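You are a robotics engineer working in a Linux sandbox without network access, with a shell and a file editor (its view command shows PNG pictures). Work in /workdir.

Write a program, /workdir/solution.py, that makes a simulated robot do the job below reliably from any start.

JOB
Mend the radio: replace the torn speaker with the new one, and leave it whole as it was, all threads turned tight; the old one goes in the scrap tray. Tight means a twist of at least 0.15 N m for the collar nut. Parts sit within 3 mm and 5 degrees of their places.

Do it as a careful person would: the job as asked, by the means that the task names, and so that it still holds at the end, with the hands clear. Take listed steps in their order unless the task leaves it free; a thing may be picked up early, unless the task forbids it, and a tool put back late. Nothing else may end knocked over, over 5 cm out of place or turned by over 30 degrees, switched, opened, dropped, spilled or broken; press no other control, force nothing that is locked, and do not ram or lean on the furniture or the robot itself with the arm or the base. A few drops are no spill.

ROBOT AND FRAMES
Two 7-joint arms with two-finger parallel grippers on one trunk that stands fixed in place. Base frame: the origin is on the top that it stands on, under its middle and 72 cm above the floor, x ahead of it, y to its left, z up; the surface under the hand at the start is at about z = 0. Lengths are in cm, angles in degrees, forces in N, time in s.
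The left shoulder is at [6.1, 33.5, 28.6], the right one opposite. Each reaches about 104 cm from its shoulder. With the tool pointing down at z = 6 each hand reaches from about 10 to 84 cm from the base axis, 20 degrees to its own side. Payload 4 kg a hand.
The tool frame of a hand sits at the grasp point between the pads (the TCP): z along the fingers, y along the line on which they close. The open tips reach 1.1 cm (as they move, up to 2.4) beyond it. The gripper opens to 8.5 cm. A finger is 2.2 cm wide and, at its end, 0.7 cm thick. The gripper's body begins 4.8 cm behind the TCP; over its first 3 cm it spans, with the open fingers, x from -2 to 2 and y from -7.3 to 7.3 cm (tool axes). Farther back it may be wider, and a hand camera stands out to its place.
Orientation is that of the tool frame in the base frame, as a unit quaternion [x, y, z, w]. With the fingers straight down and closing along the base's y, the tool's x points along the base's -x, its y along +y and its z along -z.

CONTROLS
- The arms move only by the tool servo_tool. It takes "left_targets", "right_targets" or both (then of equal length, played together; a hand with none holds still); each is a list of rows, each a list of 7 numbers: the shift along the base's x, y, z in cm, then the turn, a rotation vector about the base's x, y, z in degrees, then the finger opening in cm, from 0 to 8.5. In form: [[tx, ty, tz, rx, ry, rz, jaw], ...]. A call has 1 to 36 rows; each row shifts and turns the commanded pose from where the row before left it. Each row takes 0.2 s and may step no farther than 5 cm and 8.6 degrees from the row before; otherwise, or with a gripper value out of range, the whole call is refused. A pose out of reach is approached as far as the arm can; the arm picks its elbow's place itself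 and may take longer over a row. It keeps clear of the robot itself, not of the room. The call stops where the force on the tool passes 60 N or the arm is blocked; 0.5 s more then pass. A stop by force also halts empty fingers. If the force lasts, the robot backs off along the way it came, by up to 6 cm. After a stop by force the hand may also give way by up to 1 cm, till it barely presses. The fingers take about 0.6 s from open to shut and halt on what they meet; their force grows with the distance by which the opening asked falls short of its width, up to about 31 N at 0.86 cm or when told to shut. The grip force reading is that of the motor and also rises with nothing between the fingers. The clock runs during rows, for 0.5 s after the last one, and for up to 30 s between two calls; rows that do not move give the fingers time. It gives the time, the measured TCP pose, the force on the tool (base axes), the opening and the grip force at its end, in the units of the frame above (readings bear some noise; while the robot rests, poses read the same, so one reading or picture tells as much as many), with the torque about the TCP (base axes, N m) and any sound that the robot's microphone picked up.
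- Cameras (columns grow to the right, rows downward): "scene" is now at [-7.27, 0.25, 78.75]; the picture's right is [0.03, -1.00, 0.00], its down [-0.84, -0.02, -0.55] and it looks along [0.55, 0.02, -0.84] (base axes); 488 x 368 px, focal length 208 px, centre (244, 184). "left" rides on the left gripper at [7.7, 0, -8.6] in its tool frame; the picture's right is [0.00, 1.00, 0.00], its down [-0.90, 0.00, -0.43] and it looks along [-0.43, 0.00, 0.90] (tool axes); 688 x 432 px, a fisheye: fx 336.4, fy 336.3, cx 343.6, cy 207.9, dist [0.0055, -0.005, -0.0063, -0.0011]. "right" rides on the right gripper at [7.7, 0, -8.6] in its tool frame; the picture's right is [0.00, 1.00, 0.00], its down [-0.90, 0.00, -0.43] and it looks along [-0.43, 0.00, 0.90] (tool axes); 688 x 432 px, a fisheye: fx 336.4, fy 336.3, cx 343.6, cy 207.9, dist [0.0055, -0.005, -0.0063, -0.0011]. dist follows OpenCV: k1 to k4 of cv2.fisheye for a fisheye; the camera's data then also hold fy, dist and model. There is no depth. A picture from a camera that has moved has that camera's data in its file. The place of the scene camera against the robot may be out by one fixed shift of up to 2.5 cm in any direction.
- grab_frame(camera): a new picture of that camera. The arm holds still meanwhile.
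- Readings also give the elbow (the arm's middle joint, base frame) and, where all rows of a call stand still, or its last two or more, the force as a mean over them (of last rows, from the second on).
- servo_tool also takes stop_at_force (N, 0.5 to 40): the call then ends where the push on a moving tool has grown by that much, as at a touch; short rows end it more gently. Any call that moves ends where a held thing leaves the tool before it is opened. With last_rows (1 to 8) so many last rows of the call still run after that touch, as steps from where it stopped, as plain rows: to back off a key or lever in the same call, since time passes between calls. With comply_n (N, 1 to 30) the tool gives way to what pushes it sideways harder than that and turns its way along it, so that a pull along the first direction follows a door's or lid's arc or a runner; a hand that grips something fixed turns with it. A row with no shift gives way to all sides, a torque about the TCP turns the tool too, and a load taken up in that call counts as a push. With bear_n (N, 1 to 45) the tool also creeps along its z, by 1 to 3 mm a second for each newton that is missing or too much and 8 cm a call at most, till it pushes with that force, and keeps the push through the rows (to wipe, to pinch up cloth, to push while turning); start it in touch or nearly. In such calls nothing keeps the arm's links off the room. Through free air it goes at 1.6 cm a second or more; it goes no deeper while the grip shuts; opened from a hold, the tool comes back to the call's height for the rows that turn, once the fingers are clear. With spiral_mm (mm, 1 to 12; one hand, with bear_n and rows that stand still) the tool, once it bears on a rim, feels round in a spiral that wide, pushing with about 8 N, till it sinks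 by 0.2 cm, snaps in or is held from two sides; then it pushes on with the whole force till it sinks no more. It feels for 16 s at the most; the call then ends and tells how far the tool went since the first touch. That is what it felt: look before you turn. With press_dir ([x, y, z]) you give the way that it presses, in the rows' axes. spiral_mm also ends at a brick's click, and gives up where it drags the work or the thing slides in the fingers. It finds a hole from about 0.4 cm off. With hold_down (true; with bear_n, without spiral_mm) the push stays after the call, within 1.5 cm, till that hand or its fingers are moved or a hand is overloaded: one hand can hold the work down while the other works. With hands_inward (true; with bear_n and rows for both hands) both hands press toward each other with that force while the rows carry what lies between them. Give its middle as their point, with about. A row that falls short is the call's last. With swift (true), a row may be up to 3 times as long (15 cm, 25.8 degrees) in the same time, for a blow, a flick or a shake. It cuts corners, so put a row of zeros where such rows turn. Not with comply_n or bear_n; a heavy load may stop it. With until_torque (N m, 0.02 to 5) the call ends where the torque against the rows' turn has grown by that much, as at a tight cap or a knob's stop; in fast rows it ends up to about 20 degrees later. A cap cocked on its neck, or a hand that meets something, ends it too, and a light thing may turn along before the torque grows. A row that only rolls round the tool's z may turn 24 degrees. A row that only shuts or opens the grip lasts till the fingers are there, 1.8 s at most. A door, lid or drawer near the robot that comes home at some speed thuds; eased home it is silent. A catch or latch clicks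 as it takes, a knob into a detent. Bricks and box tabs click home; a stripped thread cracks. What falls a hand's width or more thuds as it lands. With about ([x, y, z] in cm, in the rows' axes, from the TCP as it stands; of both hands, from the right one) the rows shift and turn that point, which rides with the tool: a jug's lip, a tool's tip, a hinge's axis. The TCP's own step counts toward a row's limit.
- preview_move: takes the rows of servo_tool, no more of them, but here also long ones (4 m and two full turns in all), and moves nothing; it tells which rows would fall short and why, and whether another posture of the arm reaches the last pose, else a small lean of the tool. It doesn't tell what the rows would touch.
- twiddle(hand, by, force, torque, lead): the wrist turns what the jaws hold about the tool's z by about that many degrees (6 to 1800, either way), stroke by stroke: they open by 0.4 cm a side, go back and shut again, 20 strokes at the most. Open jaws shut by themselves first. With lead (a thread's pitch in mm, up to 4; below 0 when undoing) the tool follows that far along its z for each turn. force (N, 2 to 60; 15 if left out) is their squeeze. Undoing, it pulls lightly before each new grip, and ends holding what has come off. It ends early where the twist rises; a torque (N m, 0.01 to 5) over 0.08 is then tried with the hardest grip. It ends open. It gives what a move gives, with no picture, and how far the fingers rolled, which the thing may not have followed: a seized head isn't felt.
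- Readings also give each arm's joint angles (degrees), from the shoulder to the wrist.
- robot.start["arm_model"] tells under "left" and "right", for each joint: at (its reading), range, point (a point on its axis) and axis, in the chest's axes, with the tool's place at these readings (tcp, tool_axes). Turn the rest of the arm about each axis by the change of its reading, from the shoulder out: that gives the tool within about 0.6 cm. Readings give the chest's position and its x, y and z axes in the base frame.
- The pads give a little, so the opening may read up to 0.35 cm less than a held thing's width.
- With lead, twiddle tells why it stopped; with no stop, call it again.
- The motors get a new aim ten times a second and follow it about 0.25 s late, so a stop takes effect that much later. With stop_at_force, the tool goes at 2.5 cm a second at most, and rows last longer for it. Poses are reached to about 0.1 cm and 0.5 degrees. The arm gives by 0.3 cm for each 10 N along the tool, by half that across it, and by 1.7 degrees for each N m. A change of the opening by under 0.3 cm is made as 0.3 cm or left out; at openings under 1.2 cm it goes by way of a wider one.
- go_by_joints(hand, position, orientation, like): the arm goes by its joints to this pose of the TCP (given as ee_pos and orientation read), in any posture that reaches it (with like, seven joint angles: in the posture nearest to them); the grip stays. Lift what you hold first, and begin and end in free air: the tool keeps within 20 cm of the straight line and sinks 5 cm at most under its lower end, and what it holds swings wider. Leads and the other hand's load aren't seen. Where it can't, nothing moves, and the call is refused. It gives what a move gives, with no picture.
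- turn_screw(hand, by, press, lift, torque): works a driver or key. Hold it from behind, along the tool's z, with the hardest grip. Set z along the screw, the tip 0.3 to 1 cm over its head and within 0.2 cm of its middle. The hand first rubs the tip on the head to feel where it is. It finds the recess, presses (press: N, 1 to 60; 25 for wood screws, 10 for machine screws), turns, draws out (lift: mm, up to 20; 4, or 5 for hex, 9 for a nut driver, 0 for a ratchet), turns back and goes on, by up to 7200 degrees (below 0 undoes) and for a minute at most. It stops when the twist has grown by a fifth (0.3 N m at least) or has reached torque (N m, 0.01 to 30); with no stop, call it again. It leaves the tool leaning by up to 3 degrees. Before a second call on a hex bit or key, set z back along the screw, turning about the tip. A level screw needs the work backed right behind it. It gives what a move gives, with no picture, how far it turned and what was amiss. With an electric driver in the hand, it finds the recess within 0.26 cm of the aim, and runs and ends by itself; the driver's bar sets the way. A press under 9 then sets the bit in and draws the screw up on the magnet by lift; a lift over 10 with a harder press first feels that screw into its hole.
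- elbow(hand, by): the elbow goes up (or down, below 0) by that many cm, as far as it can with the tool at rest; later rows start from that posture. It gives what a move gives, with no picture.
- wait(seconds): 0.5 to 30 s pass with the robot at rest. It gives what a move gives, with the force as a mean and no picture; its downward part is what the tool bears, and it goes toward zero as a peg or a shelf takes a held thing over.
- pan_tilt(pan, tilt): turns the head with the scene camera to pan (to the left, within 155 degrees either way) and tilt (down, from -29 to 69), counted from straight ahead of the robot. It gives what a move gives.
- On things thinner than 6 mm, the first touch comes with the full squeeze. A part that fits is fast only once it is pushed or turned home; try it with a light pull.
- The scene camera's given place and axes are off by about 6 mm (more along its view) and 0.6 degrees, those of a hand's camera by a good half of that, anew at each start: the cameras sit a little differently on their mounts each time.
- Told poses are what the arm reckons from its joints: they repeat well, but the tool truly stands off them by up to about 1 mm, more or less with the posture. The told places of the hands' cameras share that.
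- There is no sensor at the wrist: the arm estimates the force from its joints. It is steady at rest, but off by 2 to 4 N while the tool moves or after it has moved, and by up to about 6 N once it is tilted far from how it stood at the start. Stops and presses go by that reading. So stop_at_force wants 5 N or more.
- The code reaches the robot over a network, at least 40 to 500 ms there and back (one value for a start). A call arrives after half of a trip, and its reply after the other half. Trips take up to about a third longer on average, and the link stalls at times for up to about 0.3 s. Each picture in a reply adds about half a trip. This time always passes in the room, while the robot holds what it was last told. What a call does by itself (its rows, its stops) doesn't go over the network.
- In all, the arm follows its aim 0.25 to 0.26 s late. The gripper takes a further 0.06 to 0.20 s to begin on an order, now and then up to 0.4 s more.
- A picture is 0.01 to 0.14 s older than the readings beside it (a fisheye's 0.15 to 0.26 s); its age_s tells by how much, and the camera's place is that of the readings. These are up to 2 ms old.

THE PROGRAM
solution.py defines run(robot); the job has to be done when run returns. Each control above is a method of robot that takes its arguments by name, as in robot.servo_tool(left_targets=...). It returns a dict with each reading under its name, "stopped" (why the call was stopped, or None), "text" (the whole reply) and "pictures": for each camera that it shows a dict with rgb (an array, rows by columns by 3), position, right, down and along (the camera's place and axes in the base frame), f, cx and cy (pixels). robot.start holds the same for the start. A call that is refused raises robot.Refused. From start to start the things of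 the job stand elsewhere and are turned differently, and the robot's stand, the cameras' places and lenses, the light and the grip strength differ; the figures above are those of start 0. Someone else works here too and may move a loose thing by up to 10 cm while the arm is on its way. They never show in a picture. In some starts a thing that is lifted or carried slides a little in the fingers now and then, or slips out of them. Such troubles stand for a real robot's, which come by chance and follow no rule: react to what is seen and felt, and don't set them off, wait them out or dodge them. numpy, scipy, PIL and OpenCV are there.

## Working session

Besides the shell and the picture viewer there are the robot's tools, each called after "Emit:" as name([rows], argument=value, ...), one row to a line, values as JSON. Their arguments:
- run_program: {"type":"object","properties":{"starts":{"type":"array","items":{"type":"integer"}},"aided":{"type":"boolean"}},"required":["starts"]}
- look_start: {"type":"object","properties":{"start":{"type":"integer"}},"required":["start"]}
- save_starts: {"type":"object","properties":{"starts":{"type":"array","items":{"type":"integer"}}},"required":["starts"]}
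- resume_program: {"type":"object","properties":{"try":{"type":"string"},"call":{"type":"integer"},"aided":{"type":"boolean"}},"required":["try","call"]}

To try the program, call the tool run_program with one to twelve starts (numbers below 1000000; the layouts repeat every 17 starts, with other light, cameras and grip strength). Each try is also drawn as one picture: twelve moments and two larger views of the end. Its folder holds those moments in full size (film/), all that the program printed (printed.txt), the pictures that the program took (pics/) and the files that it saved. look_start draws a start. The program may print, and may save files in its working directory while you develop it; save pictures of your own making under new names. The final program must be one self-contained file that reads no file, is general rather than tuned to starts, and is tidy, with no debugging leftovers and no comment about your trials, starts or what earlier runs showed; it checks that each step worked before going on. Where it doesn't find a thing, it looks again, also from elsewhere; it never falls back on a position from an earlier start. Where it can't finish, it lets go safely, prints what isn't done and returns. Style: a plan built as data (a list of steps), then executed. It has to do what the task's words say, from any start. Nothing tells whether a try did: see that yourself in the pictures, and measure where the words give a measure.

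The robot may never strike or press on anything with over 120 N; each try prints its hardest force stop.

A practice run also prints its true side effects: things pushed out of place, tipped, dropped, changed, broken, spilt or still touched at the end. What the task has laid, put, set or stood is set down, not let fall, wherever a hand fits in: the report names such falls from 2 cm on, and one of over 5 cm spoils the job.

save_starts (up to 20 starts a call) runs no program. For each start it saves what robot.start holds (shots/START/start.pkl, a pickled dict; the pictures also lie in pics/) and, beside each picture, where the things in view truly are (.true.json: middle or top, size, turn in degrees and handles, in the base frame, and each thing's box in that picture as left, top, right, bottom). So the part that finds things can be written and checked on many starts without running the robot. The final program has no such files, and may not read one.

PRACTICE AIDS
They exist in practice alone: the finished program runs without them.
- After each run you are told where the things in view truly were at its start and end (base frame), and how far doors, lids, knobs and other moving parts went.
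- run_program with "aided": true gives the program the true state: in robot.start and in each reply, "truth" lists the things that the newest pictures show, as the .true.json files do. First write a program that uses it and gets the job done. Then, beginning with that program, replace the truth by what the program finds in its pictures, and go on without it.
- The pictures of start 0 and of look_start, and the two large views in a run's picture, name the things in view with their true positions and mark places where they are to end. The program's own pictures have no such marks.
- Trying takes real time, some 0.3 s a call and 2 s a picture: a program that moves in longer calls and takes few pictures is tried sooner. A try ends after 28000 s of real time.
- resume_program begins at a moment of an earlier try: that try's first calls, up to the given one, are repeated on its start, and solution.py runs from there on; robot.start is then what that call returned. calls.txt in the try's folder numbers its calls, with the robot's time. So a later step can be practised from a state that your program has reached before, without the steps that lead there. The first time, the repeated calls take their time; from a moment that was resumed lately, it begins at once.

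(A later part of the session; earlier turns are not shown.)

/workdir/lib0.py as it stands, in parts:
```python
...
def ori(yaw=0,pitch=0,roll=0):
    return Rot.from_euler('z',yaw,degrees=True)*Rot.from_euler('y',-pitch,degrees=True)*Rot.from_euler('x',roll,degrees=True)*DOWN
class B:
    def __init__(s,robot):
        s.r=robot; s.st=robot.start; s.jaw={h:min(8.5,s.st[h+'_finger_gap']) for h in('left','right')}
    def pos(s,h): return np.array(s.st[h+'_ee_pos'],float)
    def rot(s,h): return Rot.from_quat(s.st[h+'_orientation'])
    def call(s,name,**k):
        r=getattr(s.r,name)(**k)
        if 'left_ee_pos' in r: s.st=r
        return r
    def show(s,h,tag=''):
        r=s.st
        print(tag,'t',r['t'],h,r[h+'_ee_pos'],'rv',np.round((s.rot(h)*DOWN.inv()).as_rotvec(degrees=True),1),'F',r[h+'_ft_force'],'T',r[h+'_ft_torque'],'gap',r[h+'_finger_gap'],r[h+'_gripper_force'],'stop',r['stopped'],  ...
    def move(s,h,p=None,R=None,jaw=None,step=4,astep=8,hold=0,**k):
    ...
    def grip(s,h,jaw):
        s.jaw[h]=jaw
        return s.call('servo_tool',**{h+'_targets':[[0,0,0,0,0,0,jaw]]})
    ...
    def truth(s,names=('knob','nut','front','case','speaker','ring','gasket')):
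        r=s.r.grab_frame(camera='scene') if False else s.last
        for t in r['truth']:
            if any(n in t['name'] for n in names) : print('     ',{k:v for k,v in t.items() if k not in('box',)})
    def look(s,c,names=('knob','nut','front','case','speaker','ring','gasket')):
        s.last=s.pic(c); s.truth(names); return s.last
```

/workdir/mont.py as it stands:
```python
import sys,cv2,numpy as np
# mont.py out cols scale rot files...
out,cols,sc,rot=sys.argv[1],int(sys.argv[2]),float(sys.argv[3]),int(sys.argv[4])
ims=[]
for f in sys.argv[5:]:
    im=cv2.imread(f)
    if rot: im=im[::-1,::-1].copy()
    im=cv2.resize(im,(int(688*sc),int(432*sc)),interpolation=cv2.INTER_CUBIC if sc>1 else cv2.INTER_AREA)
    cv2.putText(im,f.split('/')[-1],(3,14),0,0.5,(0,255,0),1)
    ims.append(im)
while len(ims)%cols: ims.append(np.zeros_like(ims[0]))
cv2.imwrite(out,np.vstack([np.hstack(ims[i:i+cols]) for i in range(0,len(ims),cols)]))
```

View /workdir/runs/003_start0/film.png

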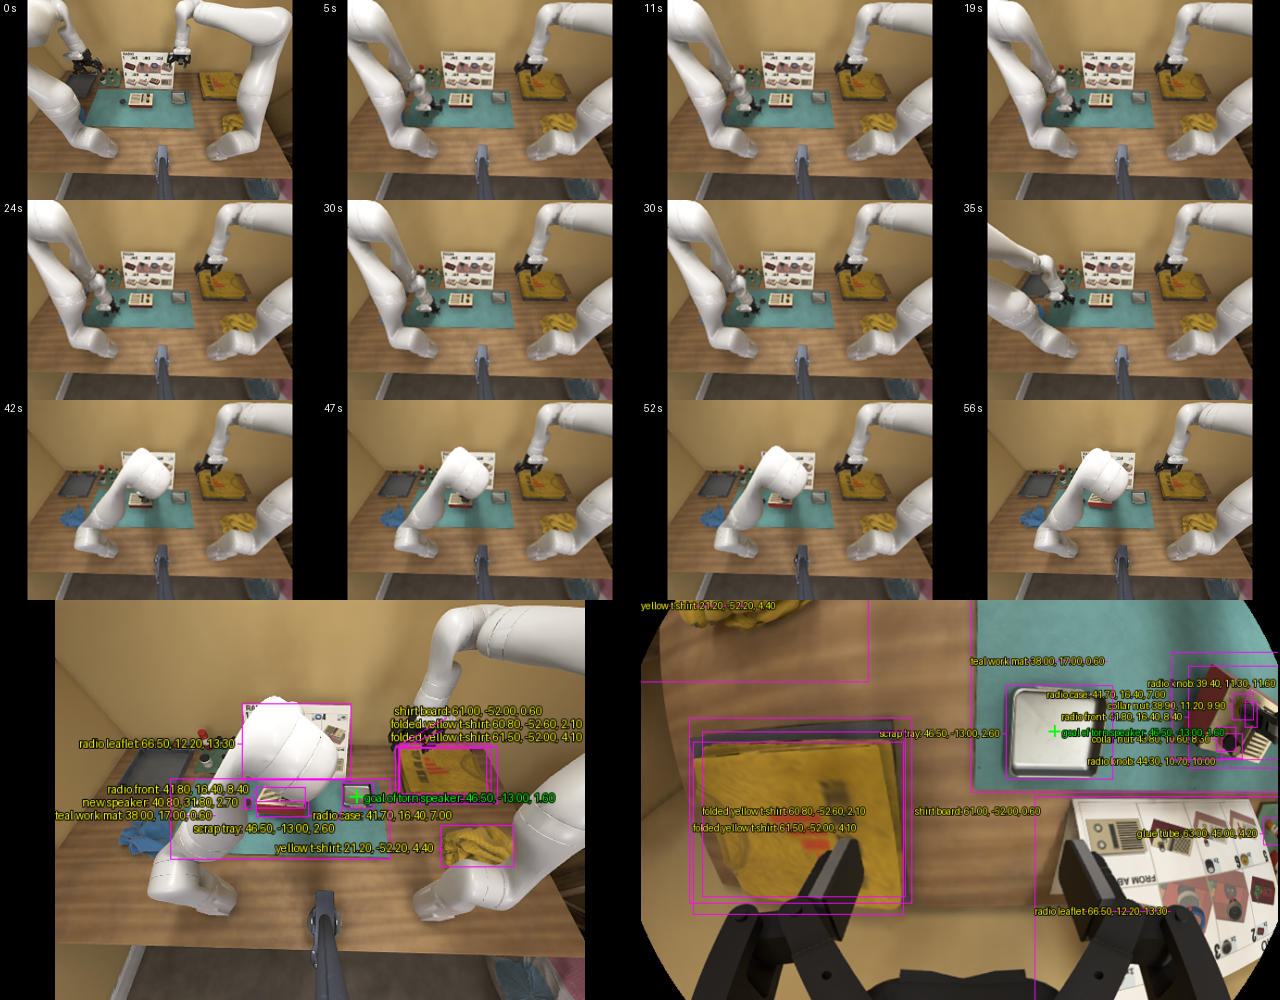

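```bash
cd /workdir; python3 - <<'E'
s=open('lib0.py').read()
s=s.replace("""print('     ',{k:v for k,v in t.items() if k not in('box',)})""","""print('     ',t['name'],t.get('centre'),t.get('size'),'yaw',t.get('yaw'),'tilt',t.get('tilt'),t.get('foot_top_z'),{k:v for k,v in t.items() if k not in('box','name','centre','size','yaw','tilt','foot_top_z')} or '')""")
s=s.replace("""'stop',r['stopped'], {k:r[k] for k in r if 'sound' in k})""","""'stop',r['stopped'], {k:r[k] for k in r if k not in STD} or '')""")
s=s.replace("class B:","""STD={'stopped','text','t','truth','pictures','chest position','chest axes','head pan, tilt','arm_model'}|{h+k for h in('left','right') for k in('_ee_pos','_orientation','_ft_force','_ft_torque','_finger_gap','_gripper_force','_joint angles','_elbow','_mean force'," joints allow a turn about the tool's z of")}
class B:""")
open('lib0.py','w').write(s)
E
cat > e3.py <<'E'
def run(robot):
    b=B(robot)
    L,R='left','right'
    Rh=ori(-90,40); zt=Rh.apply([0,0,1])
    tip=np.array([42,20.5,6.2])
    b.move(L,[42,30,22],Rh,jaw=0); b.show(L)
    b.move(L,tip-2.4*zt+[0,0,1.2],Rh); b.show(L)
    r=b.call('servo_tool',left_targets=[[0]*7]*5,bear_n=30,press_dir=[0,0,-1],hold_down=True); b.show(L,'hold'); print(r['text'])
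    b.look(L,('case',))
    h=R
    b.move(h,[39.4,11.4,16],ori(),jaw=4); b.show(h)
    b.move(h,[39.4,11.4,10.3],ori(),step=1,stop_at_force=10); b.show(h)
    r=b.grip(h,0); b.show(h,'grip')
    b.look(h,('knob',))
    for i in range(10):
        b.move(h,b.pos(h)+[0,0,0.3],hold=2); b.show(h,'pull'); print('   L',b.st['left_ft_force'])
        if i%3==2: b.look(h,('knob','case'))
    b.look(L,('knob',))
    b.move(h,[39.4,11.4,16],ori())
    b.look(h,('knob',))
    b.move(h,[30,0,16],ori())
    b.move(h,[30,0,4.6],ori())
    b.move(h,[30,0,3.5],ori(),step=0.15,stop_at_force=6); b.show(h,'set')
    b.grip(h,4)
    b.move(h,[30,0,10],ori()); b.look(h,('knob',))
    b.move(h,[30,0,16],ori())
    b.move(h,[44.6,11.4,16],ori(),jaw=4); b.show(h)
    b.move(h,[44.6,11.4,10.3],ori(),step=1,stop_at_force=10); b.show(h)
    r=b.grip(h,0); b.show(h,'grip')
    b.move(h,[44.6,11.4,16],ori(),step=0.4); b.show(h)
    b.move(h,[36,-1,16],ori())
    b.move(h,[36,-1,4.6],ori())
    b.move(h,[36,-1,3.5],ori(),step=0.15,stop_at_force=6); b.show(h,'set')
    b.grip(h,4)
    b.move(h,[36,-1,16],ori())
    b.move(h,[43,11.4,13],ori()); b.look(h); b.look(L,())
E
cat lib0.py e3.py > solution.py
```

```text
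(no output)
```

Emit:
run_program(starts=[0], aided=true)

```text
start 0: the program ran to its end; ended at 55 s after 43 calls; force stops 0; side effects: rd front is still touched; picture: runs/004_start0/film.png
truly, at the start (base frame, cm): new speaker middle [40.8, 31.8, 2.7], turned -94.0 degrees; radio front middle [42.0, 17.0, 6.5], turned -90.0 degrees; collar nut middle [39.4, 11.4, 6.8], turned -90.0 degrees; radio knob middle [39.4, 11.4, 8.6], turned -90.0 degrees; collar nut middle [44.6, 11.4, 6.8], turned -90.0 degrees; radio knob middle [44.6, 11.4, 8.6], turned -90.0 degrees; scrap tray top [46.5, -13.0, 1.6], turned -90.0 degrees; scrap tray middle [46.5, -13.0, 2.6], turned -90.0 degrees; glue tube middle [63.0, 45.0, 4.2], turned -90.0 degrees; radio leaflet middle [66.5, 12.2, 13.3], turned -91.0 degrees; paste jar middle [63.0, 54.0, 3.6], turned -90.0 degrees; radio case middle [42.4, 17.0, 5.1], turned -90.0 degrees; supplies mat middle [68.0, 49.5, 0.6], turned -90.0 degrees; flux bottle middle [73.5, 42.7, 4.7], turned -90.0 degrees; solder tube middle [73.5, 49.5, 4.7], turned -90.0 degrees; contact spray can middle [73.5, 56.3, 6.2], turned -90.0 degrees
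truly, at the end (base frame, cm): new speaker middle [40.8, 31.8, 2.6], turned -94.0 degrees; radio front middle [42.1, 16.9, 6.5], turned -90.0 degrees; collar nut middle [39.5, 11.3, 6.8], turned -90.0 degrees; radio knob middle [30.0, 0.0, 2.1], turned -90.0 degrees; collar nut middle [44.7, 11.3, 6.8], turned -90.0 degrees; radio knob middle [36.0, -1.0, 2.1], turned -90.0 degrees; scrap tray top [46.5, -13.0, 1.6], turned -90.0 degrees; radio case middle [42.5, 16.9, 5.1], turned -90.0 degrees; teal work mat middle [38.0, 17.0, 0.6], turned -90.0 degrees; radio leaflet middle [66.5, 12.2, 13.3], turned -91.0 degrees; scrap tray middle [46.5, -13.0, 2.6], turned -90.0 degrees; glue tube middle [63.0, 45.0, 4.2], turned -90.0 degrees; flux bottle middle [73.5, 42.7, 4.7], turned -90.0 degrees; paste jar middle [63.0, 54.0, 3.6], turned -90.0 degrees; supplies mat middle [68.0, 49.5, 0.6], turned -90.0 degrees; solder tube middle [73.5, 49.5, 4.7], turned -90.0 degrees
w -90.0 tilt 0 [7.6, 9.5] 
      radio knob [39.4, 11.4, 14.2] [2.3, 2.3, 1.9] yaw -90.0 tilt 0 [13.2, 15.1] 
      radio knob [44.7, 11.3, 8.5] [2.3, 2.3, 1.9] yaw -90.0 tilt 0 [7.6, 9.5] 
set t 31.2 right [30.0, -0.02, 4.0] rv [-0.1  0.  -0.1] F [0.0, 0.4, 0.2] T [0.03, 0.1, 0.02] gap 2.28 30.6 stop stopped in row 7 (right hand): the force on the tool changed by as much as was asked; the commanded pose now lies on the row's line, as far along as the tool got {'left_still pressing with': 30, 'stopped in row 7 (right hand)': "the force on the tool changed by as much as was asked; the commanded pose now lies on the row's line, as far along as the tool got"}
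      radio knob [30.0, 0.0, 2.1] [2.3, 2.3, 1.9] yaw -90.0 tilt 0 [1.2, 3.1] 
      radio knob [44.7, 11.3, 8.5] [2.3, 2.3, 1.9] yaw -90.0 tilt 0 [7.6, 9.5] 
 t 36.1 right [44.62, 11.44, 15.82] rv [-0.3  0.3 -0.1] F [0.5, 0.4, -0.4] T [-0.02, 0.07, -0.01] gap 4.0 0.1 stop None {'left_still pressing with': 30}
 t 39.2 right [44.66, 11.39, 10.4] rv [ 0.1 -0.1  0. ] F [0.3, 0.2, 0.3] T [0.06, 0.04, -0.05] gap 4.0 0.0 stop None {'left_still pressing with': 30}
grip t 40.4 right [44.64, 11.35, 10.41] rv [ 0.  -0.1  0. ] F [-0.3, -1.8, -0.1] T [0.04, 0.02, -0.04] gap 2.28 30.7 stop None {'left_still pressing with': 30}
 t 43.8 right [44.63, 11.36, 16.02] rv [ 0.1 -0.2  0. ] F [-0.4, 1.0, -0.4] T [-0.1, -0.06, -0.12] gap 2.28 30.4 stop None {'left_still pressing with': 30, 'heard': 'pop'}
set t 49.5 right [36.03, -0.96, 4.04] rv [0.1 0.3 0. ] F [0.4, 0.3, -0.3] T [0.02, 0.1, -0.05] gap 2.28 30.3 stop stopped in row 8 (right hand): the force on the tool changed by as much as was asked; the commanded pose now lies on the row's line, as far along as the tool got {'left_still pressing with': 30, 'stopped in row 8 (right hand)': "the force on the tool changed by as much as was asked; the commanded pose now lies on the row's line, as far along as the tool got"}
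      new speaker [40.8, 31.8, 2.6] [5.0, 5.0, 2.9] yaw -94.0 tilt 0 [1.2, 4.1] 
      radio front [42.1, 16.9, 6.5] [18.0, 10.6, 2.2] yaw -90.0 tilt 0 [5.4, 7.6] 
      collar nut [39.5, 11.3, 6.8] [2.6, 2.6, 1.2] yaw -90.0 tilt 0 [6.2, 7.4] 
      radio knob [30.0, 0.0, 2.1] [2.3, 2.3, 1.9] yaw -90.0 tilt 0 [1.2, 3.1] 
      collar nut [44.7, 11.3, 6.8] [2.6, 2.6, 1.2] yaw -90.0 tilt 0 [6.2, 7.4] 
      radio knob [36.0, -1.0, 2.1] [2.3, 2.3, 1.9] yaw -90.0 tilt 0 [1.2, 3.1] 
      radio case [42.5, 16.9, 5.1] [18.0, 11.3, 7.8] yaw -90.0 tilt 0 [1.2, 9.0]
```

```bash
cd /workdir; d=$(ls -d runs/* | tail -1); echo $d; head -62 $d/printed.txt | cut -c1-200; tail -2 $d/calls.txt; python3 mont.py m1.png 2 1 1 $(ls $d/pics/*.png | tail -6)
```

```text
runs/004_start0
 t 3.2 left [41.97, 30.02, 21.96] rv [-31.2 -31.5 -86.1] F [1.1, -1.4, 0.0] T [0.2, 0.25, -0.08] gap 0.0 25.1 stop None 
 t 4.7 left [41.94, 22.08, 9.25] rv [-31.2 -31.3 -85.9] F [0.7, -1.3, 0.3] T [0.17, 0.13, 0.02] gap 0.0 25.6 stop None 
hold t 6.3 left [41.96, 22.08, 8.68] rv [-31.7 -32.  -86. ] F [-2.7, 1.3, 29.7] T [0.06, 0.29, 0.12] gap 0.0 21.3 stop None {'left_still pressing with': 30}
t: 6.3
left_ee_pos: [41.96, 22.08, 8.68]
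left_orientation: [0.664, 0.662, -0.245, 0.247]
left_ft_force: [-2.7, 1.3, 29.7]
left_mean force: [-1.76, 0.74, 20.07]
left_still pressing with: 30
left_ft_torque: [0.06, 0.29, 0.12]
left_finger_gap: 0.0
left_gripper_force: 21.3
left_joint angles: [-11.2, 38.3, 4.7, 121.3, -58.5, 51.6, -24.2]
left_elbow: [31.49, 38.62, 61.6]
right_ee_pos: [53.57, -9.16, 28.61]
right_orientation: [0.001, 1.0, 0.001, 0.001]
right_ft_force: [0.2, -0.2, -0.3]
right_mean force: [0.18, -0.14, -0.33]
right_ft_torque: [0.01, 0.02, 0.01]
right_finger_gap: 8.52
right_gripper_force: 0.1
right_joint angles: [11.1, 34.9, -29.8, 66.3, 16.6, 82.7, 141.6]
right_elbow: [29.5, -29.01, 63.29]
left joints allow a turn about the tool's z of: [320.0, -160.0]
chest position: [-0.01, -0.01, 28.57]
chest axes: [[1.0, 0.0, 0.0004], [0.0, 1.0, 0.0002], [-0.0004, -0.0002, 1.0]]
head pan, tilt: [1.6, 56.7]
      radio case [42.4, 17.0, 5.1] [18.0, 11.3, 7.8] yaw -90.0 tilt 0 [1.2, 9.0] 
 t 8.5 right [39.4, 11.43, 15.94] rv [-0.3  0.   0.2] F [0.6, 0.2, 1.0] T [0.07, 0.11, 0.01] gap 4.04 0.0 stop None {'left_still pressing with': 30}
 t 11.4 right [39.44, 11.44, 10.37] rv [ 0.2  0.  -0.1] F [0.5, 0.7, 0.1] T [0.06, 0.09, -0.04] gap 4.04 0.0 stop None {'left_still pressing with': 30}
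grip t 12.6 right [39.44, 11.4, 10.37] rv [ 0.1  0.  -0.1] F [0.2, -1.9, 1.0] T [0.02, 0.13, -0.07] gap 2.28 30.8 stop None {'left_still pressing with': 30}
      radio knob [39.4, 11.4, 8.5] [2.3, 2.3, 1.9] yaw -90.0 tilt 0 [7.6, 9.5] 
      radio knob [44.6, 11.4, 8.5] [2.3, 2.3, 1.9] yaw -90.0 tilt 0 [7.6, 9.5] 
pull t 13.9 right [39.41, 11.42, 10.86] rv [ 0.1  0.  -0.1] F [-0.5, -2.5, -0.4] T [-0.09, -0.06, -0.12] gap 2.28 31.5 stop None {'left_still pressing with': 30, 'heard': 'pop'}
   L [-2.3, 1.0, 29.4]
pull t 15.1 right [39.43, 11.41, 11.01] rv [ 0.2  0.  -0.1] F [-1.2, -0.8, -0.8] T [0.01, -0.18, -0.17] gap 2.28 30.3 stop None {'left_still pressing with': 30}
   L [-2.1, 0.9, 29.5]
pull t 16.3 right [39.44, 11.39, 11.32] rv [ 0.2  0.  -0.1] F [0.4, 0.6, -1.5] T [0.0, -0.03, -0.16] gap 2.28 31.4 stop None {'left_still pressing with': 30}
   L [-2.0, 0.9, 29.5]
      radio knob [39.4, 11.4, 9.4] [2.3, 2.3, 1.9] yaw -90.0 tilt 0 [8.5, 10.4] 
      radio knob [44.6, 11.4, 8.5] [2.3, 2.3, 1.9] yaw -90.0 tilt 0 [7.6, 9.5] 
      radio case [42.4, 17.0, 5.1] [18.0, 11.3, 7.8] yaw -90.0 tilt 0 [1.2, 9.0] 
pull t 17.7 right [39.45, 11.43, 11.49] rv [ 0.1  0.  -0.1] F [0.3, -1.4, -2.0] T [-0.08, 0.02, -0.16] gap 2.28 31.3 stop None {'left_still pressing with': 30}
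   L [-2.0, 1.0, 29.4]
pull t 18.9 right [39.45, 11.48, 11.88] rv [ 0.3  0.  -0.1] F [0.1, 0.3, -0.6] T [0.12, 0.01, -0.05] gap 2.28 30.6 stop None {'left_still pressing with': 30}
   L [-1.9, 0.9, 29.4]
pull t 20.1 right [39.44, 11.45, 12.23] rv [ 0.3  0.  -0.1] F [-0.4, 0.0, -0.3] T [0.15, -0.09, -0.1] gap 2.28 30.7 stop None {'left_still pressing with': 30}
   L [-1.9, 0.9, 29.4]
      radio knob [39.4, 11.4, 10.3] [2.3, 2.3, 1.9] yaw -90.0 tilt 0 [9.4, 11.3] 
      radio knob [44.6, 11.4, 8.5] [2.3, 2.3, 1.9] yaw -90.0 tilt 0 [7.6, 9.5] 
      radio case [42.4, 17.0, 5.1] [18.0, 11.3, 7.8] yaw -90.0 tilt 0 [1.2, 9.0] 
pull t 21.5 right [39.4, 11.4, 12.49] rv [ 0.3  0.  -0.1] F [0.6, -0.5, -1.0] T [0.22, 0.06, -0.07] gap 2.28 31.3 stop None {'left_still pressing with': 30}
   L [-1.7, 0.8, 29.4]
pull t 22.7 right [39.46, 11.45, 12.8] rv [ 0.3  0.  -0.1] F [0.0, 0.0, -0.8] T [0.1, -0.01, -0.08] gap 2.28 31.0 stop None {'left_still pressing with': 30}
   L [-1.7, 0.8, 29.3]
pull t 23.9 right [39.43, 11.47, 13.08] rv [ 0.3  0.  -0.1] F [0.1, 0.5, -1.0] T [-0.02, -0.02, -0.12] gap 2.28 30.8 stop None {'left_still pressing with': 30}
   L [-1.6, 0.7, 29.3]
      radio knob [39.4, 11.5, 11.2] [2.3, 2.3, 1.9] yaw -90.0 tilt 0 [10.3, 12.2] 
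      radio knob [44.6, 11.4, 8.5] [2.3, 2.3, 1.9] yaw -90.0 tilt 0 [7.6, 9.5] 
      radio case [42.4, 17.0, 5.1] [18.0, 11.3, 7.8] yaw -90.0 tilt 0 [1.2, 9.0] 
pull t 25.2 right [39.45, 11.44, 13.4] rv [ 0.3  0.  -0.1] F [0.4, 0.2, -1.6] T [-0.02, -0.01, -0.14] gap 2.28 30.9 stop None {'left_still pressing with': 30}
   L [-1.5, 0.8, 29.5]
42 54.7 s grab_frame
43 54.8 s grab_frame
```

View /workdir/m1.png

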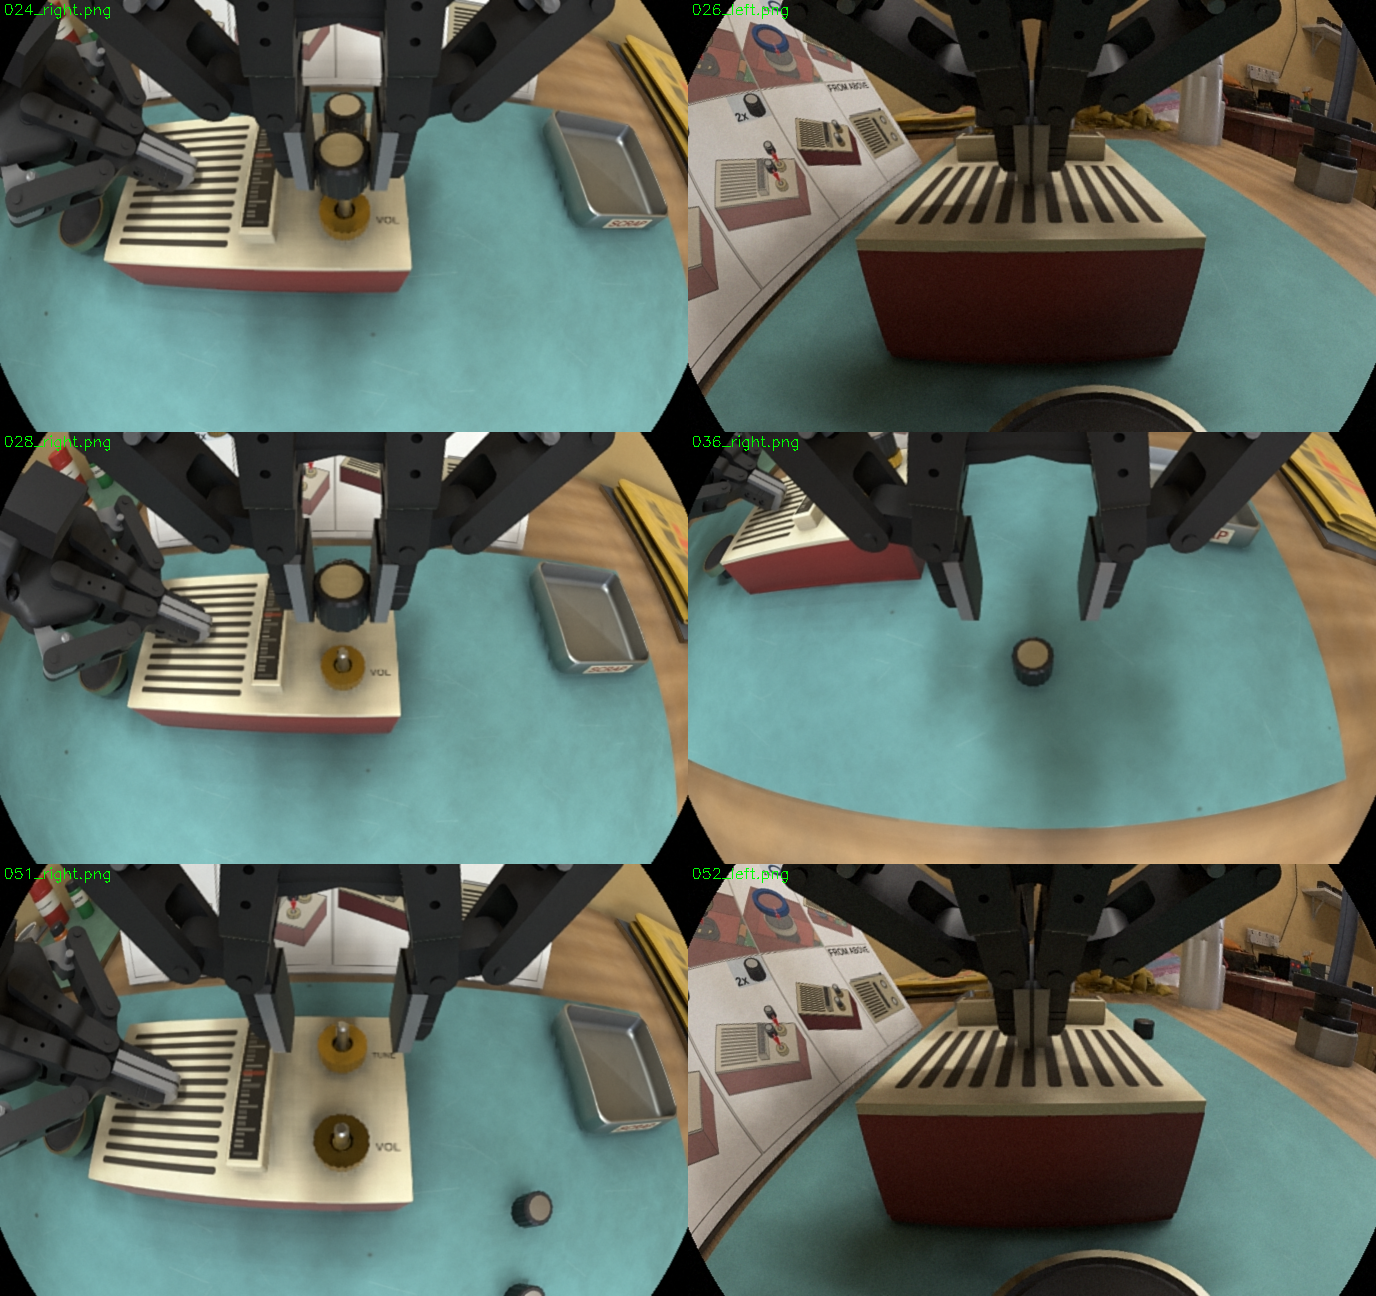

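```bash
cd /workdir; python3 - <<'E'
s=open('lib0.py').read()
s=s.replace("""'stop',r['stopped'], {k:r[k] for k in r if k not in STD} or '')""","""'J7',r[h+'_joint angles'][6],'stop',(r['stopped'] or '')[:60], {k:r[k] for k in r if k not in STD and not k.startswith('stopped') and 'still press' not in k} or '')""")
open('lib0.py','w').write(s)
E
cat > e4.py <<'E'
def run(robot):
    b=B(robot); b.jaw['left']=0; b.jaw['right']=4
    L,R='left','right'; h=R
    b.move(h,[39.5,11.3,13],ori(),jaw=3.6)
    b.move(h,[39.5,11.3,8.9],ori(),step=1,stop_at_force=10); b.show(h)
    b.look(h,('nut',))
    for i in range(8):
        r=b.call('twiddle',hand=h,by=-180,lead=-1.5,force=25); b.show(h,'tw')
        b.look(h,('nut',))
        if b.st['right_finger_gap']<2.7: break
    print(r['text'])
    b.move(h,b.pos(h)*[1,1,0]+[0,0,14],step=0.5,jaw=0); b.show(h); b.look(h,('nut','case'))
E
cat lib0.py e4.py > solution.py
```

```text
(no output)
```

Emit:
resume_program(try="004_start0", call=43, aided=true)

```text
start 0: the program ran to its end; ended at 300 s after 21 calls; force stops 0; side effects: rd front is still touched; picture: runs/005_start0/film.png
truly, at the start (base frame, cm): new speaker middle [40.8, 31.8, 2.7], turned -94.0 degrees; radio front middle [42.0, 17.0, 6.5], turned -90.0 degrees; collar nut middle [39.4, 11.4, 6.8], turned -90.0 degrees; radio knob middle [39.4, 11.4, 8.6], turned -90.0 degrees; collar nut middle [44.6, 11.4, 6.8], turned -90.0 degrees; radio knob middle [44.6, 11.4, 8.6], turned -90.0 degrees; scrap tray top [46.5, -13.0, 1.6], turned -90.0 degrees; scrap tray middle [46.5, -13.0, 2.6], turned -90.0 degrees; glue tube middle [63.0, 45.0, 4.2], turned -90.0 degrees; radio leaflet middle [66.5, 12.2, 13.3], turned -91.0 degrees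; paste jar middle [63.0, 54.0, 3.6], turned -90.0 degrees; radio case middle [42.4, 17.0, 5.1], turned -90.0 degrees; supplies mat middle [68.0, 49.5, 0.6], turned -90.0 degrees; flux bottle middle [73.5, 42.7, 4.7], turned -90.0 degrees; solder tube middle [73.5, 49.5, 4.7], turned -90.0 degrees; contact spray can middle [73.5, 56.3, 6.2], turned -90.0 degrees
truly, at the end (base frame, cm): new speaker middle [40.8, 31.8, 2.6], turned -94.0 degrees; radio front middle [42.2, 16.7, 6.5], turned -90.0 degrees; collar nut middle [39.6, 11.1, 7.2], turned -106.0 degrees; radio knob middle [30.0, 0.0, 2.1], turned -90.0 degrees; collar nut middle [44.8, 11.1, 6.8], turned -90.0 degrees; radio knob middle [36.0, -1.0, 2.1], turned -90.0 degrees; scrap tray top [46.5, -13.0, 1.6], turned -90.0 degrees; radio case middle [42.5, 16.7, 5.1], turned -90.0 degrees; teal work mat middle [38.0, 17.0, 0.6], turned -90.0 degrees; radio leaflet middle [66.5, 12.2, 13.3], turned -91.0 degrees; scrap tray middle [46.5, -13.0, 2.6], turned -90.0 degrees; flux bottle middle [73.5, 42.7, 4.7], turned -90.0 degrees; supplies mat middle [68.0, 49.5, 0.6], turned -90.0 degrees; solder tube middle [73.5, 49.5, 4.7], turned -90.0 degrees
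ingers rolled': -180.0, 'strokes': 3}
      collar nut [39.5, 11.3, 7.0] [2.6, 2.6, 1.2] yaw 74.0 tilt 0 [6.4, 7.6] 
      collar nut [44.7, 11.3, 6.8] [2.6, 2.6, 1.2] yaw -90.0 tilt 0 [6.2, 7.4] 
tw t 237.7 right [39.51, 11.26, 9.36] rv [ 0.2 -0.2 58.6] F [0.6, 0.4, -0.9] T [0.07, 0.11, -0.05] gap 3.84 0.0 J7 155.2 stop  {'fingers rolled': -180.0, 'strokes': 3}
      collar nut [39.5, 11.3, 7.1] [2.6, 2.6, 1.2] yaw -107.0 tilt 0 [6.5, 7.7] 
      collar nut [44.7, 11.3, 6.8] [2.6, 2.6, 1.2] yaw -90.0 tilt 0 [6.2, 7.4] 
tw t 267.7 right [39.51, 11.26, 9.38] rv [ 0.5 -0.2 58.6] F [0.3, -0.3, -1.4] T [0.22, 0.05, -0.08] gap 3.84 0.1 J7 155.1 stop  {'fingers rolled': -180.0, 'strokes': 3}
      collar nut [39.5, 11.3, 7.1] [2.6, 2.6, 1.2] yaw 73.0 tilt 0 [6.5, 7.7] 
      collar nut [44.7, 11.3, 6.8] [2.6, 2.6, 1.2] yaw -90.0 tilt 0 [6.2, 7.4] 
tw t 297.7 right [39.53, 11.25, 9.5] rv [ 0.6  0.1 58.6] F [0.1, 0.1, -0.6] T [0.19, 0.05, -0.09] gap 3.84 0.0 J7 155.4 stop  {'fingers rolled': -180.0, 'strokes': 3}
      collar nut [39.5, 11.3, 7.2] [2.6, 2.6, 1.2] yaw -107.0 tilt 0 [6.6, 7.8] 
      collar nut [44.7, 11.3, 6.8] [2.6, 2.6, 1.2] yaw -90.0 tilt 0 [6.2, 7.4] 
t: 297.7
left_ee_pos: [42.16, 21.98, 8.68]
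left_orientation: [0.665, 0.661, -0.244, 0.249]
left_ft_force: [0.5, -1.2, 28.8]
left_mean force: [0.49, -1.15, 28.83]
left_still pressing with: 30
left_ft_torque: [0.04, 0.18, 0.13]
left_finger_gap: 0.0
left_gripper_force: 20.7
left_joint angles: [-11.3, 38.4, 4.5, 121.3, -58.9, 51.5, -23.9]
left_elbow: [31.58, 38.59, 61.51]
right_ee_pos: [39.53, 11.25, 9.5]
right_orientation: [-0.489, 0.872, 0.005, -0.001]
right_ft_force: [0.1, 0.1, -0.6]
right_mean force: [0.13, 0.1, -0.61]
right_ft_torque: [0.19, 0.05, -0.09]
right_finger_gap: 3.84
right_gripper_force: 0.0
right_joint angles: [27.7, 55.5, -50.3, 78.8, 43.6, 65.7, 155.4]
right_elbow: [36.8, -17.69, 52.79]
chest position: [-0.01, -0.01, 28.57]
chest axes: [[1.0, 0.0, 0.0004], [0.0, 1.0, 0.0002], [-0.0004, -0.0002, 1.0]]
head pan, tilt: [1.6, 56.7]
fingers rolled: -180.0
strokes: 3
 t 300.3 right [39.51, 11.28, 14.02] rv [ 0.5 -0.1 58.6] F [1.3, 0.4, -0.7] T [0.08, 0.17, -0.04] gap 0.0 23.1 J7 157.3 stop stopped in row 9 (right hand): the held thing left the tool; 
      collar nut [39.6, 11.1, 7.2] [2.6, 2.6, 1.2] yaw -106.0 tilt 0 [6.6, 7.8] 
      collar nut [44.8, 11.1, 6.8] [2.6, 2.6, 1.2] yaw -90.0 tilt 0 [6.2, 7.4] 
      radio case [42.5, 16.7, 5.1] [18.0, 11.3, 7.8] yaw -90.0 tilt 0 [1.2, 9.0]
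```

```bash
cd /workdir; d=$(ls -d runs/* | tail -1); echo $d; head -32 $d/printed.txt | cut -c1-400; tail -2 $d/calls.txt; python3 mont.py m1.png 2 1 1 $(ls $d/pics/*.png | tail -4)
```

```text
runs/005_start0
 t 59.2 right [39.53, 11.35, 8.9] rv [ 0.  -0.2 -0.1] F [-0.5, -0.3, -0.4] T [0.13, -0.13, -0.06] gap 3.6 0.1 J7 109.4 stop  
      collar nut [39.5, 11.3, 6.8] [2.6, 2.6, 1.2] yaw -90.0 tilt 0 [6.2, 7.4] 
      collar nut [44.7, 11.3, 6.8] [2.6, 2.6, 1.2] yaw -90.0 tilt 0 [6.2, 7.4] 
tw t 86.6 right [39.6, 11.43, 9.05] rv [ 0.4 -0.5 59.1] F [-0.2, 1.5, -1.4] T [-0.08, -0.13, -0.07] gap 3.92 0.0 J7 158.5 stop  {'fingers rolled': -180.0, 'strokes': 3}
      collar nut [39.5, 11.3, 6.8] [2.6, 2.6, 1.2] yaw 74.0 tilt 0 [6.2, 7.4] 
      collar nut [44.7, 11.3, 6.8] [2.6, 2.6, 1.2] yaw -90.0 tilt 0 [6.2, 7.4] 
tw t 117.2 right [39.54, 11.27, 9.15] rv [ 0.5 -0.4 59.1] F [0.3, 0.2, -0.6] T [0.13, 0.0, -0.13] gap 3.84 0.1 J7 157.6 stop  {'fingers rolled': -180.0, 'strokes': 3}
      collar nut [39.5, 11.3, 6.9] [2.6, 2.6, 1.2] yaw -106.0 tilt 0 [6.3, 7.5] 
      collar nut [44.7, 11.3, 6.8] [2.6, 2.6, 1.2] yaw -90.0 tilt 0 [6.2, 7.4] 
tw t 147.4 right [39.52, 11.24, 9.14] rv [ 0.5 -0.1 59. ] F [0.0, 0.0, 0.5] T [0.05, 0.01, -0.06] gap 3.84 0.1 J7 156.9 stop  {'fingers rolled': -180.0, 'strokes': 3}
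      collar nut [39.5, 11.3, 6.9] [2.6, 2.6, 1.2] yaw 74.0 tilt 0 [6.3, 7.5] 
      collar nut [44.7, 11.3, 6.8] [2.6, 2.6, 1.2] yaw -90.0 tilt 0 [6.2, 7.4] 
tw t 177.7 right [39.56, 11.29, 9.25] rv [ 0.4  0.4 58.7] F [0.5, 0.3, -0.3] T [0.07, 0.05, -0.07] gap 3.84 0.1 J7 156.5 stop  {'fingers rolled': -180.0, 'strokes': 3}
      collar nut [39.5, 11.3, 7.0] [2.6, 2.6, 1.2] yaw -106.0 tilt 0 [6.4, 7.6] 
      collar nut [44.7, 11.3, 6.8] [2.6, 2.6, 1.2] yaw -90.0 tilt 0 [6.2, 7.4] 
tw t 208.0 right [39.53, 11.26, 9.25] rv [ 0.2  0.1 58.7] F [0.4, 0.7, -1.0] T [-0.01, 0.01, -0.01] gap 3.84 0.0 J7 155.9 stop  {'fingers rolled': -180.0, 'strokes': 3}
      collar nut [39.5, 11.3, 7.0] [2.6, 2.6, 1.2] yaw 74.0 tilt 0 [6.4, 7.6] 
      collar nut [44.7, 11.3, 6.8] [2.6, 2.6, 1.2] yaw -90.0 tilt 0 [6.2, 7.4] 
tw t 237.7 right [39.51, 11.26, 9.36] rv [ 0.2 -0.2 58.6] F [0.6, 0.4, -0.9] T [0.07, 0.11, -0.05] gap 3.84 0.0 J7 155.2 stop  {'fingers rolled': -180.0, 'strokes': 3}
      collar nut [39.5, 11.3, 7.1] [2.6, 2.6, 1.2] yaw -107.0 tilt 0 [6.5, 7.7] 
      collar nut [44.7, 11.3, 6.8] [2.6, 2.6, 1.2] yaw -90.0 tilt 0 [6.2, 7.4] 
tw t 267.7 right [39.51, 11.26, 9.38] rv [ 0.5 -0.2 58.6] F [0.3, -0.3, -1.4] T [0.22, 0.05, -0.08] gap 3.84 0.1 J7 155.1 stop  {'fingers rolled': -180.0, 'strokes': 3}
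      collar nut [39.5, 11.3, 7.1] [2.6, 2.6, 1.2] yaw 73.0 tilt 0 [6.5, 7.7] 
      collar nut [44.7, 11.3, 6.8] [2.6, 2.6, 1.2] yaw -90.0 tilt 0 [6.2, 7.4] 
tw t 297.7 right [39.53, 11.25, 9.5] rv [ 0.6  0.1 58.6] F [0.1, 0.1, -0.6] T [0.19, 0.05, -0.09] gap 3.84 0.0 J7 155.4 stop  {'fingers rolled': -180.0, 'strokes': 3}
      collar nut [39.5, 11.3, 7.2] [2.6, 2.6, 1.2] yaw -107.0 tilt 0 [6.6, 7.8] 
      collar nut [44.7, 11.3, 6.8] [2.6, 2.6, 1.2] yaw -90.0 tilt 0 [6.2, 7.4] 
t: 297.7
left_ee_pos: [42.16, 21.98, 8.68]
left_orientation: [0.665, 0.661, -0.244, 0.249]
left_ft_force: [0.5, -1.2, 28.8]
left_mean force: [0.49, -1.15, 28.83]
63 300.3 s servo_tool
64 300.4 s grab_frame
```

View /workdir/m1.png

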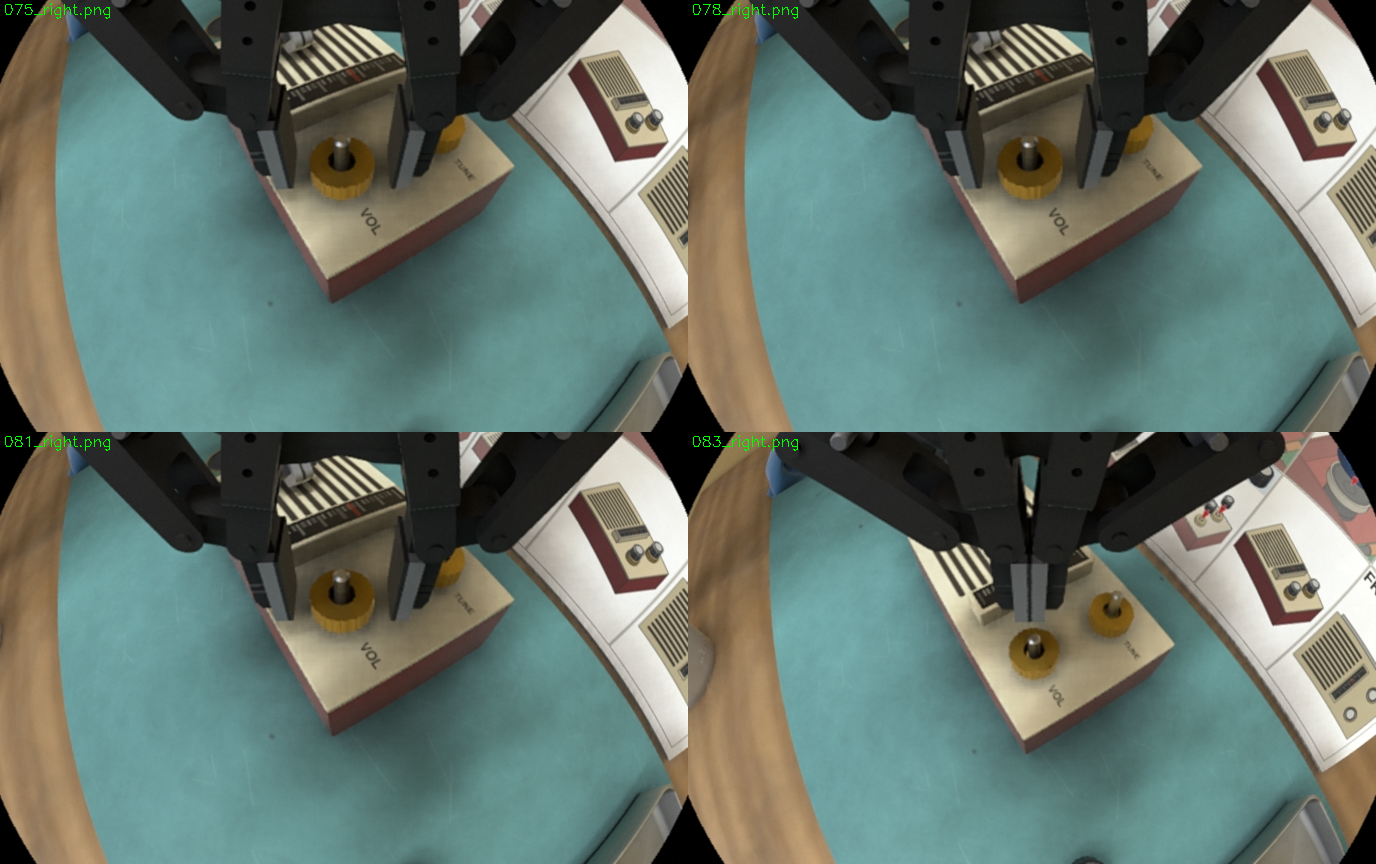

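```bash
cd /workdir; cat > e5.py <<'E'
def run(robot):
    b=B(robot); b.jaw['left']=0; b.jaw['right']=3.8
    L,R='left','right'; h=R
    b.move(h,[39.5,11.3,9.3],ori(-60)); b.show(h)
    for i in range(10):
        b.call('servo_tool',right_targets=[[0,0,0,0,0,0,0]]+[[0,0,0.1/15,0,0,24,0]]*5); b.show(h,'turn')
        b.jaw[h]=0; p=b.pos(h)
        b.call('servo_tool',right_targets=[[0,0,0.1,0,0,0,0]]*2+[[0]*7]*3); b.show(h,'pull')
        b.look(h,('nut',))
        if b.st['right_ft_force'][2]>-3: break
        b.call('servo_tool',right_targets=[[0,0,-0.2,0,0,0,0],[0,0,0,0,0,0,3.8]]+[[0,0,0,0,0,-24,3.8]]*5); b.show(h,'back')
    b.move(h,b.pos(h)*[1,1,0]+[0,0,14],step=0.5,jaw=0,stop_at_force=8); b.show(h); b.look(h,('nut','case'))
E
cat lib0.py e5.py > solution.py
```

```text
(no output)
```

Emit:
resume_program(try="005_start0", call=62, aided=true)

```text
start 0: the program ran to its end; ended at 307 s after 6 calls; force stops 0; side effects: rd front is still touched; rd nut is still touched; picture: runs/006_start0/film.png
truly, at the start (base frame, cm): new speaker middle [40.8, 31.8, 2.7], turned -94.0 degrees; radio front middle [42.0, 17.0, 6.5], turned -90.0 degrees; collar nut middle [39.4, 11.4, 6.8], turned -90.0 degrees; radio knob middle [39.4, 11.4, 8.6], turned -90.0 degrees; collar nut middle [44.6, 11.4, 6.8], turned -90.0 degrees; radio knob middle [44.6, 11.4, 8.6], turned -90.0 degrees; scrap tray top [46.5, -13.0, 1.6], turned -90.0 degrees; scrap tray middle [46.5, -13.0, 2.6], turned -90.0 degrees; glue tube middle [63.0, 45.0, 4.2], turned -90.0 degrees; radio leaflet middle [66.5, 12.2, 13.3], turned -91.0 degrees; paste jar middle [63.0, 54.0, 3.6], turned -90.0 degrees; radio case middle [42.4, 17.0, 5.1], turned -90.0 degrees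; supplies mat middle [68.0, 49.5, 0.6], turned -90.0 degrees; flux bottle middle [73.5, 42.7, 4.7], turned -90.0 degrees; solder tube middle [73.5, 49.5, 4.7], turned -90.0 degrees; contact spray can middle [73.5, 56.3, 6.2], turned -90.0 degrees
truly, at the end (base frame, cm): new speaker middle [40.8, 31.8, 2.6], turned -94.0 degrees; radio front middle [42.2, 16.9, 6.5], turned -90.0 degrees; collar nut middle [39.5, 11.3, 7.2], turned 14.0 degrees; radio knob middle [30.0, 0.0, 2.1], turned -90.0 degrees; collar nut middle [44.7, 11.3, 6.8], turned -90.0 degrees; radio knob middle [36.0, -1.0, 2.1], turned -90.0 degrees; scrap tray top [46.5, -13.0, 1.6], turned -90.0 degrees; radio case middle [42.5, 16.9, 5.1], turned -90.0 degrees; teal work mat middle [38.0, 17.0, 0.6], turned -90.0 degrees; radio leaflet middle [66.5, 12.2, 13.3], turned -91.0 degrees; scrap tray middle [46.5, -13.0, 2.6], turned -90.0 degrees; flux bottle middle [73.5, 42.7, 4.7], turned -90.0 degrees; supplies mat middle [68.0, 49.5, 0.6], turned -90.0 degrees; solder tube middle [73.5, 49.5, 4.7], turned -90.0 degrees
 t 301.5 right [39.54, 11.27, 9.38] rv [  0.4  -0.1 -59.9] F [-0.2, -0.6, -0.3] T [0.19, -0.01, -0.08] gap 3.84 0.1 J7 53.0 stop  
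turn t 304.2 right [39.55, 11.31, 9.43] rv [ 0.1  0.  60.4] F [1.2, 3.1, -0.8] T [0.09, 0.11, -0.15] gap 2.52 30.6 J7 144.2 stop  
pull t 305.9 right [39.56, 11.3, 9.43] rv [ 0.2 -0.1 60.4] F [1.4, 3.7, -2.3] T [0.12, 0.1, -0.15] gap 2.52 30.7 J7 144.2 stop  
      collar nut [39.5, 11.3, 7.2] [2.6, 2.6, 1.2] yaw 14.0 tilt 0 [6.6, 7.8] 
      collar nut [44.7, 11.3, 6.8] [2.6, 2.6, 1.2] yaw -90.0 tilt 0 [6.2, 7.4] 
 t 307.1 right [39.56, 11.3, 9.43] rv [ 0.2  0.  60.5] F [0.9, 0.5, -0.5] T [0.09, 0.08, -0.08] gap 2.52 30.8 J7 144.5 stop stopped in row 3 (right hand): the force on the tool changed 
      collar nut [39.5, 11.3, 7.2] [2.6, 2.6, 1.2] yaw 14.0 tilt 0 [6.6, 7.8] 
      collar nut [44.7, 11.3, 6.8] [2.6, 2.6, 1.2] yaw -90.0 tilt 0 [6.2, 7.4] 
      radio case [42.5, 16.9, 5.1] [18.0, 11.3, 7.8] yaw -90.0 tilt 0 [1.2, 9.0]
```

```bash
cd /workdir; d=$(ls -d runs/* | tail -1); echo $d; grep -v '44.7, 11.3' $d/printed.txt | cut -c1-300; tail -2 $d/calls.txt; python3 mont.py m1.png 2 1 1 $(ls $d/pics/*.png | tail -2)
```

```text
runs/006_start0
 t 301.5 right [39.54, 11.27, 9.38] rv [  0.4  -0.1 -59.9] F [-0.2, -0.6, -0.3] T [0.19, -0.01, -0.08] gap 3.84 0.1 J7 53.0 stop  
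turn t 304.2 right [39.55, 11.31, 9.43] rv [ 0.1  0.  60.4] F [1.2, 3.1, -0.8] T [0.09, 0.11, -0.15] gap 2.52 30.6 J7 144.2 stop  
pull t 305.9 right [39.56, 11.3, 9.43] rv [ 0.2 -0.1 60.4] F [1.4, 3.7, -2.3] T [0.12, 0.1, -0.15] gap 2.52 30.7 J7 144.2 stop  
      collar nut [39.5, 11.3, 7.2] [2.6, 2.6, 1.2] yaw 14.0 tilt 0 [6.6, 7.8] 
 t 307.1 right [39.56, 11.3, 9.43] rv [ 0.2  0.  60.5] F [0.9, 0.5, -0.5] T [0.09, 0.08, -0.08] gap 2.52 30.8 J7 144.5 stop stopped in row 3 (right hand): the force on the tool changed 
      collar nut [39.5, 11.3, 7.2] [2.6, 2.6, 1.2] yaw 14.0 tilt 0 [6.6, 7.8] 
      radio case [42.5, 16.9, 5.1] [18.0, 11.3, 7.8] yaw -90.0 tilt 0 [1.2, 9.0] 
67 307.1 s servo_tool
68 307.2 s grab_frame
```

View /workdir/m1.png

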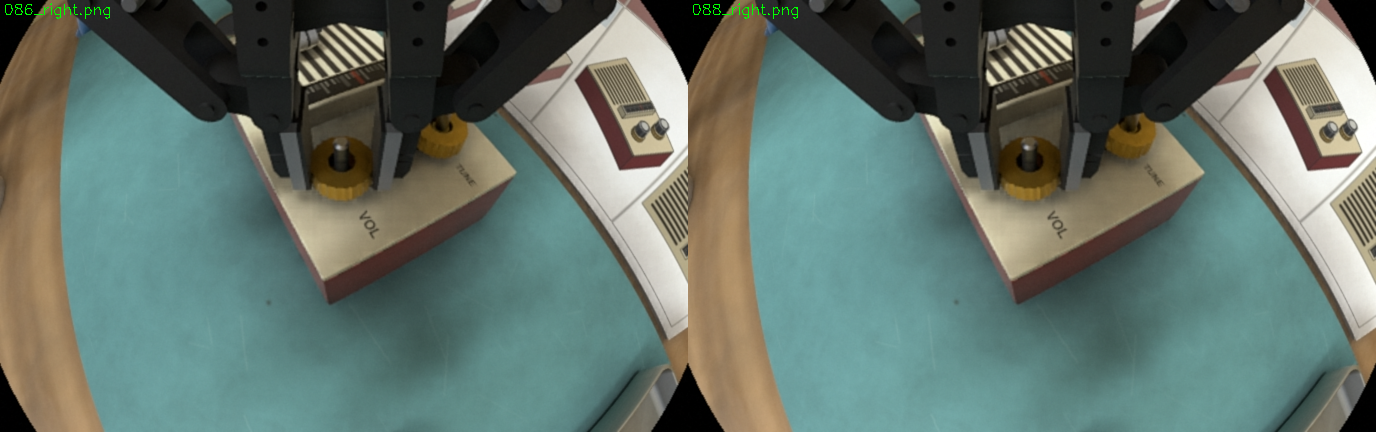

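```bash
cd /workdir; cat > e5.py <<'E'
def run(robot):
    b=B(robot); b.jaw['left']=0; b.jaw['right']=3.8
    L,R='left','right'; h=R
    b.move(h,[39.5,11.3,9.3],ori(-60),astep=8); b.show(h)
    for i in range(12):
        b.call('servo_tool',right_targets=[[0,0,0,0,0,0,0]]+[[0,0,0.1/15,0,0,24,0]]*5); b.show(h,'turn')
        b.jaw[h]=0; p=b.pos(h)
        b.call('servo_tool',right_targets=[[0,0,0.2,0,0,0,0]]*2); b.show(h,'pull')
        if b.pos(h)[2]-p[2]>0.28: break
        b.call('servo_tool',right_targets=[[0,0,-0.4,0,0,0,0],[0,0,0,0,0,0,3.6]]+[[0,0,0,0,0,-24,3.6]]*5); b.show(h,'back')
    b.look(h,('nut',))
    b.move(h,b.pos(h)*[1,1,0]+[0,0,13],step=0.5,jaw=0,stop_at_force=8); b.show(h); b.look(h,('nut','case'))
E
cat lib0.py e5.py > solution.py
```

```text
(no output)
```

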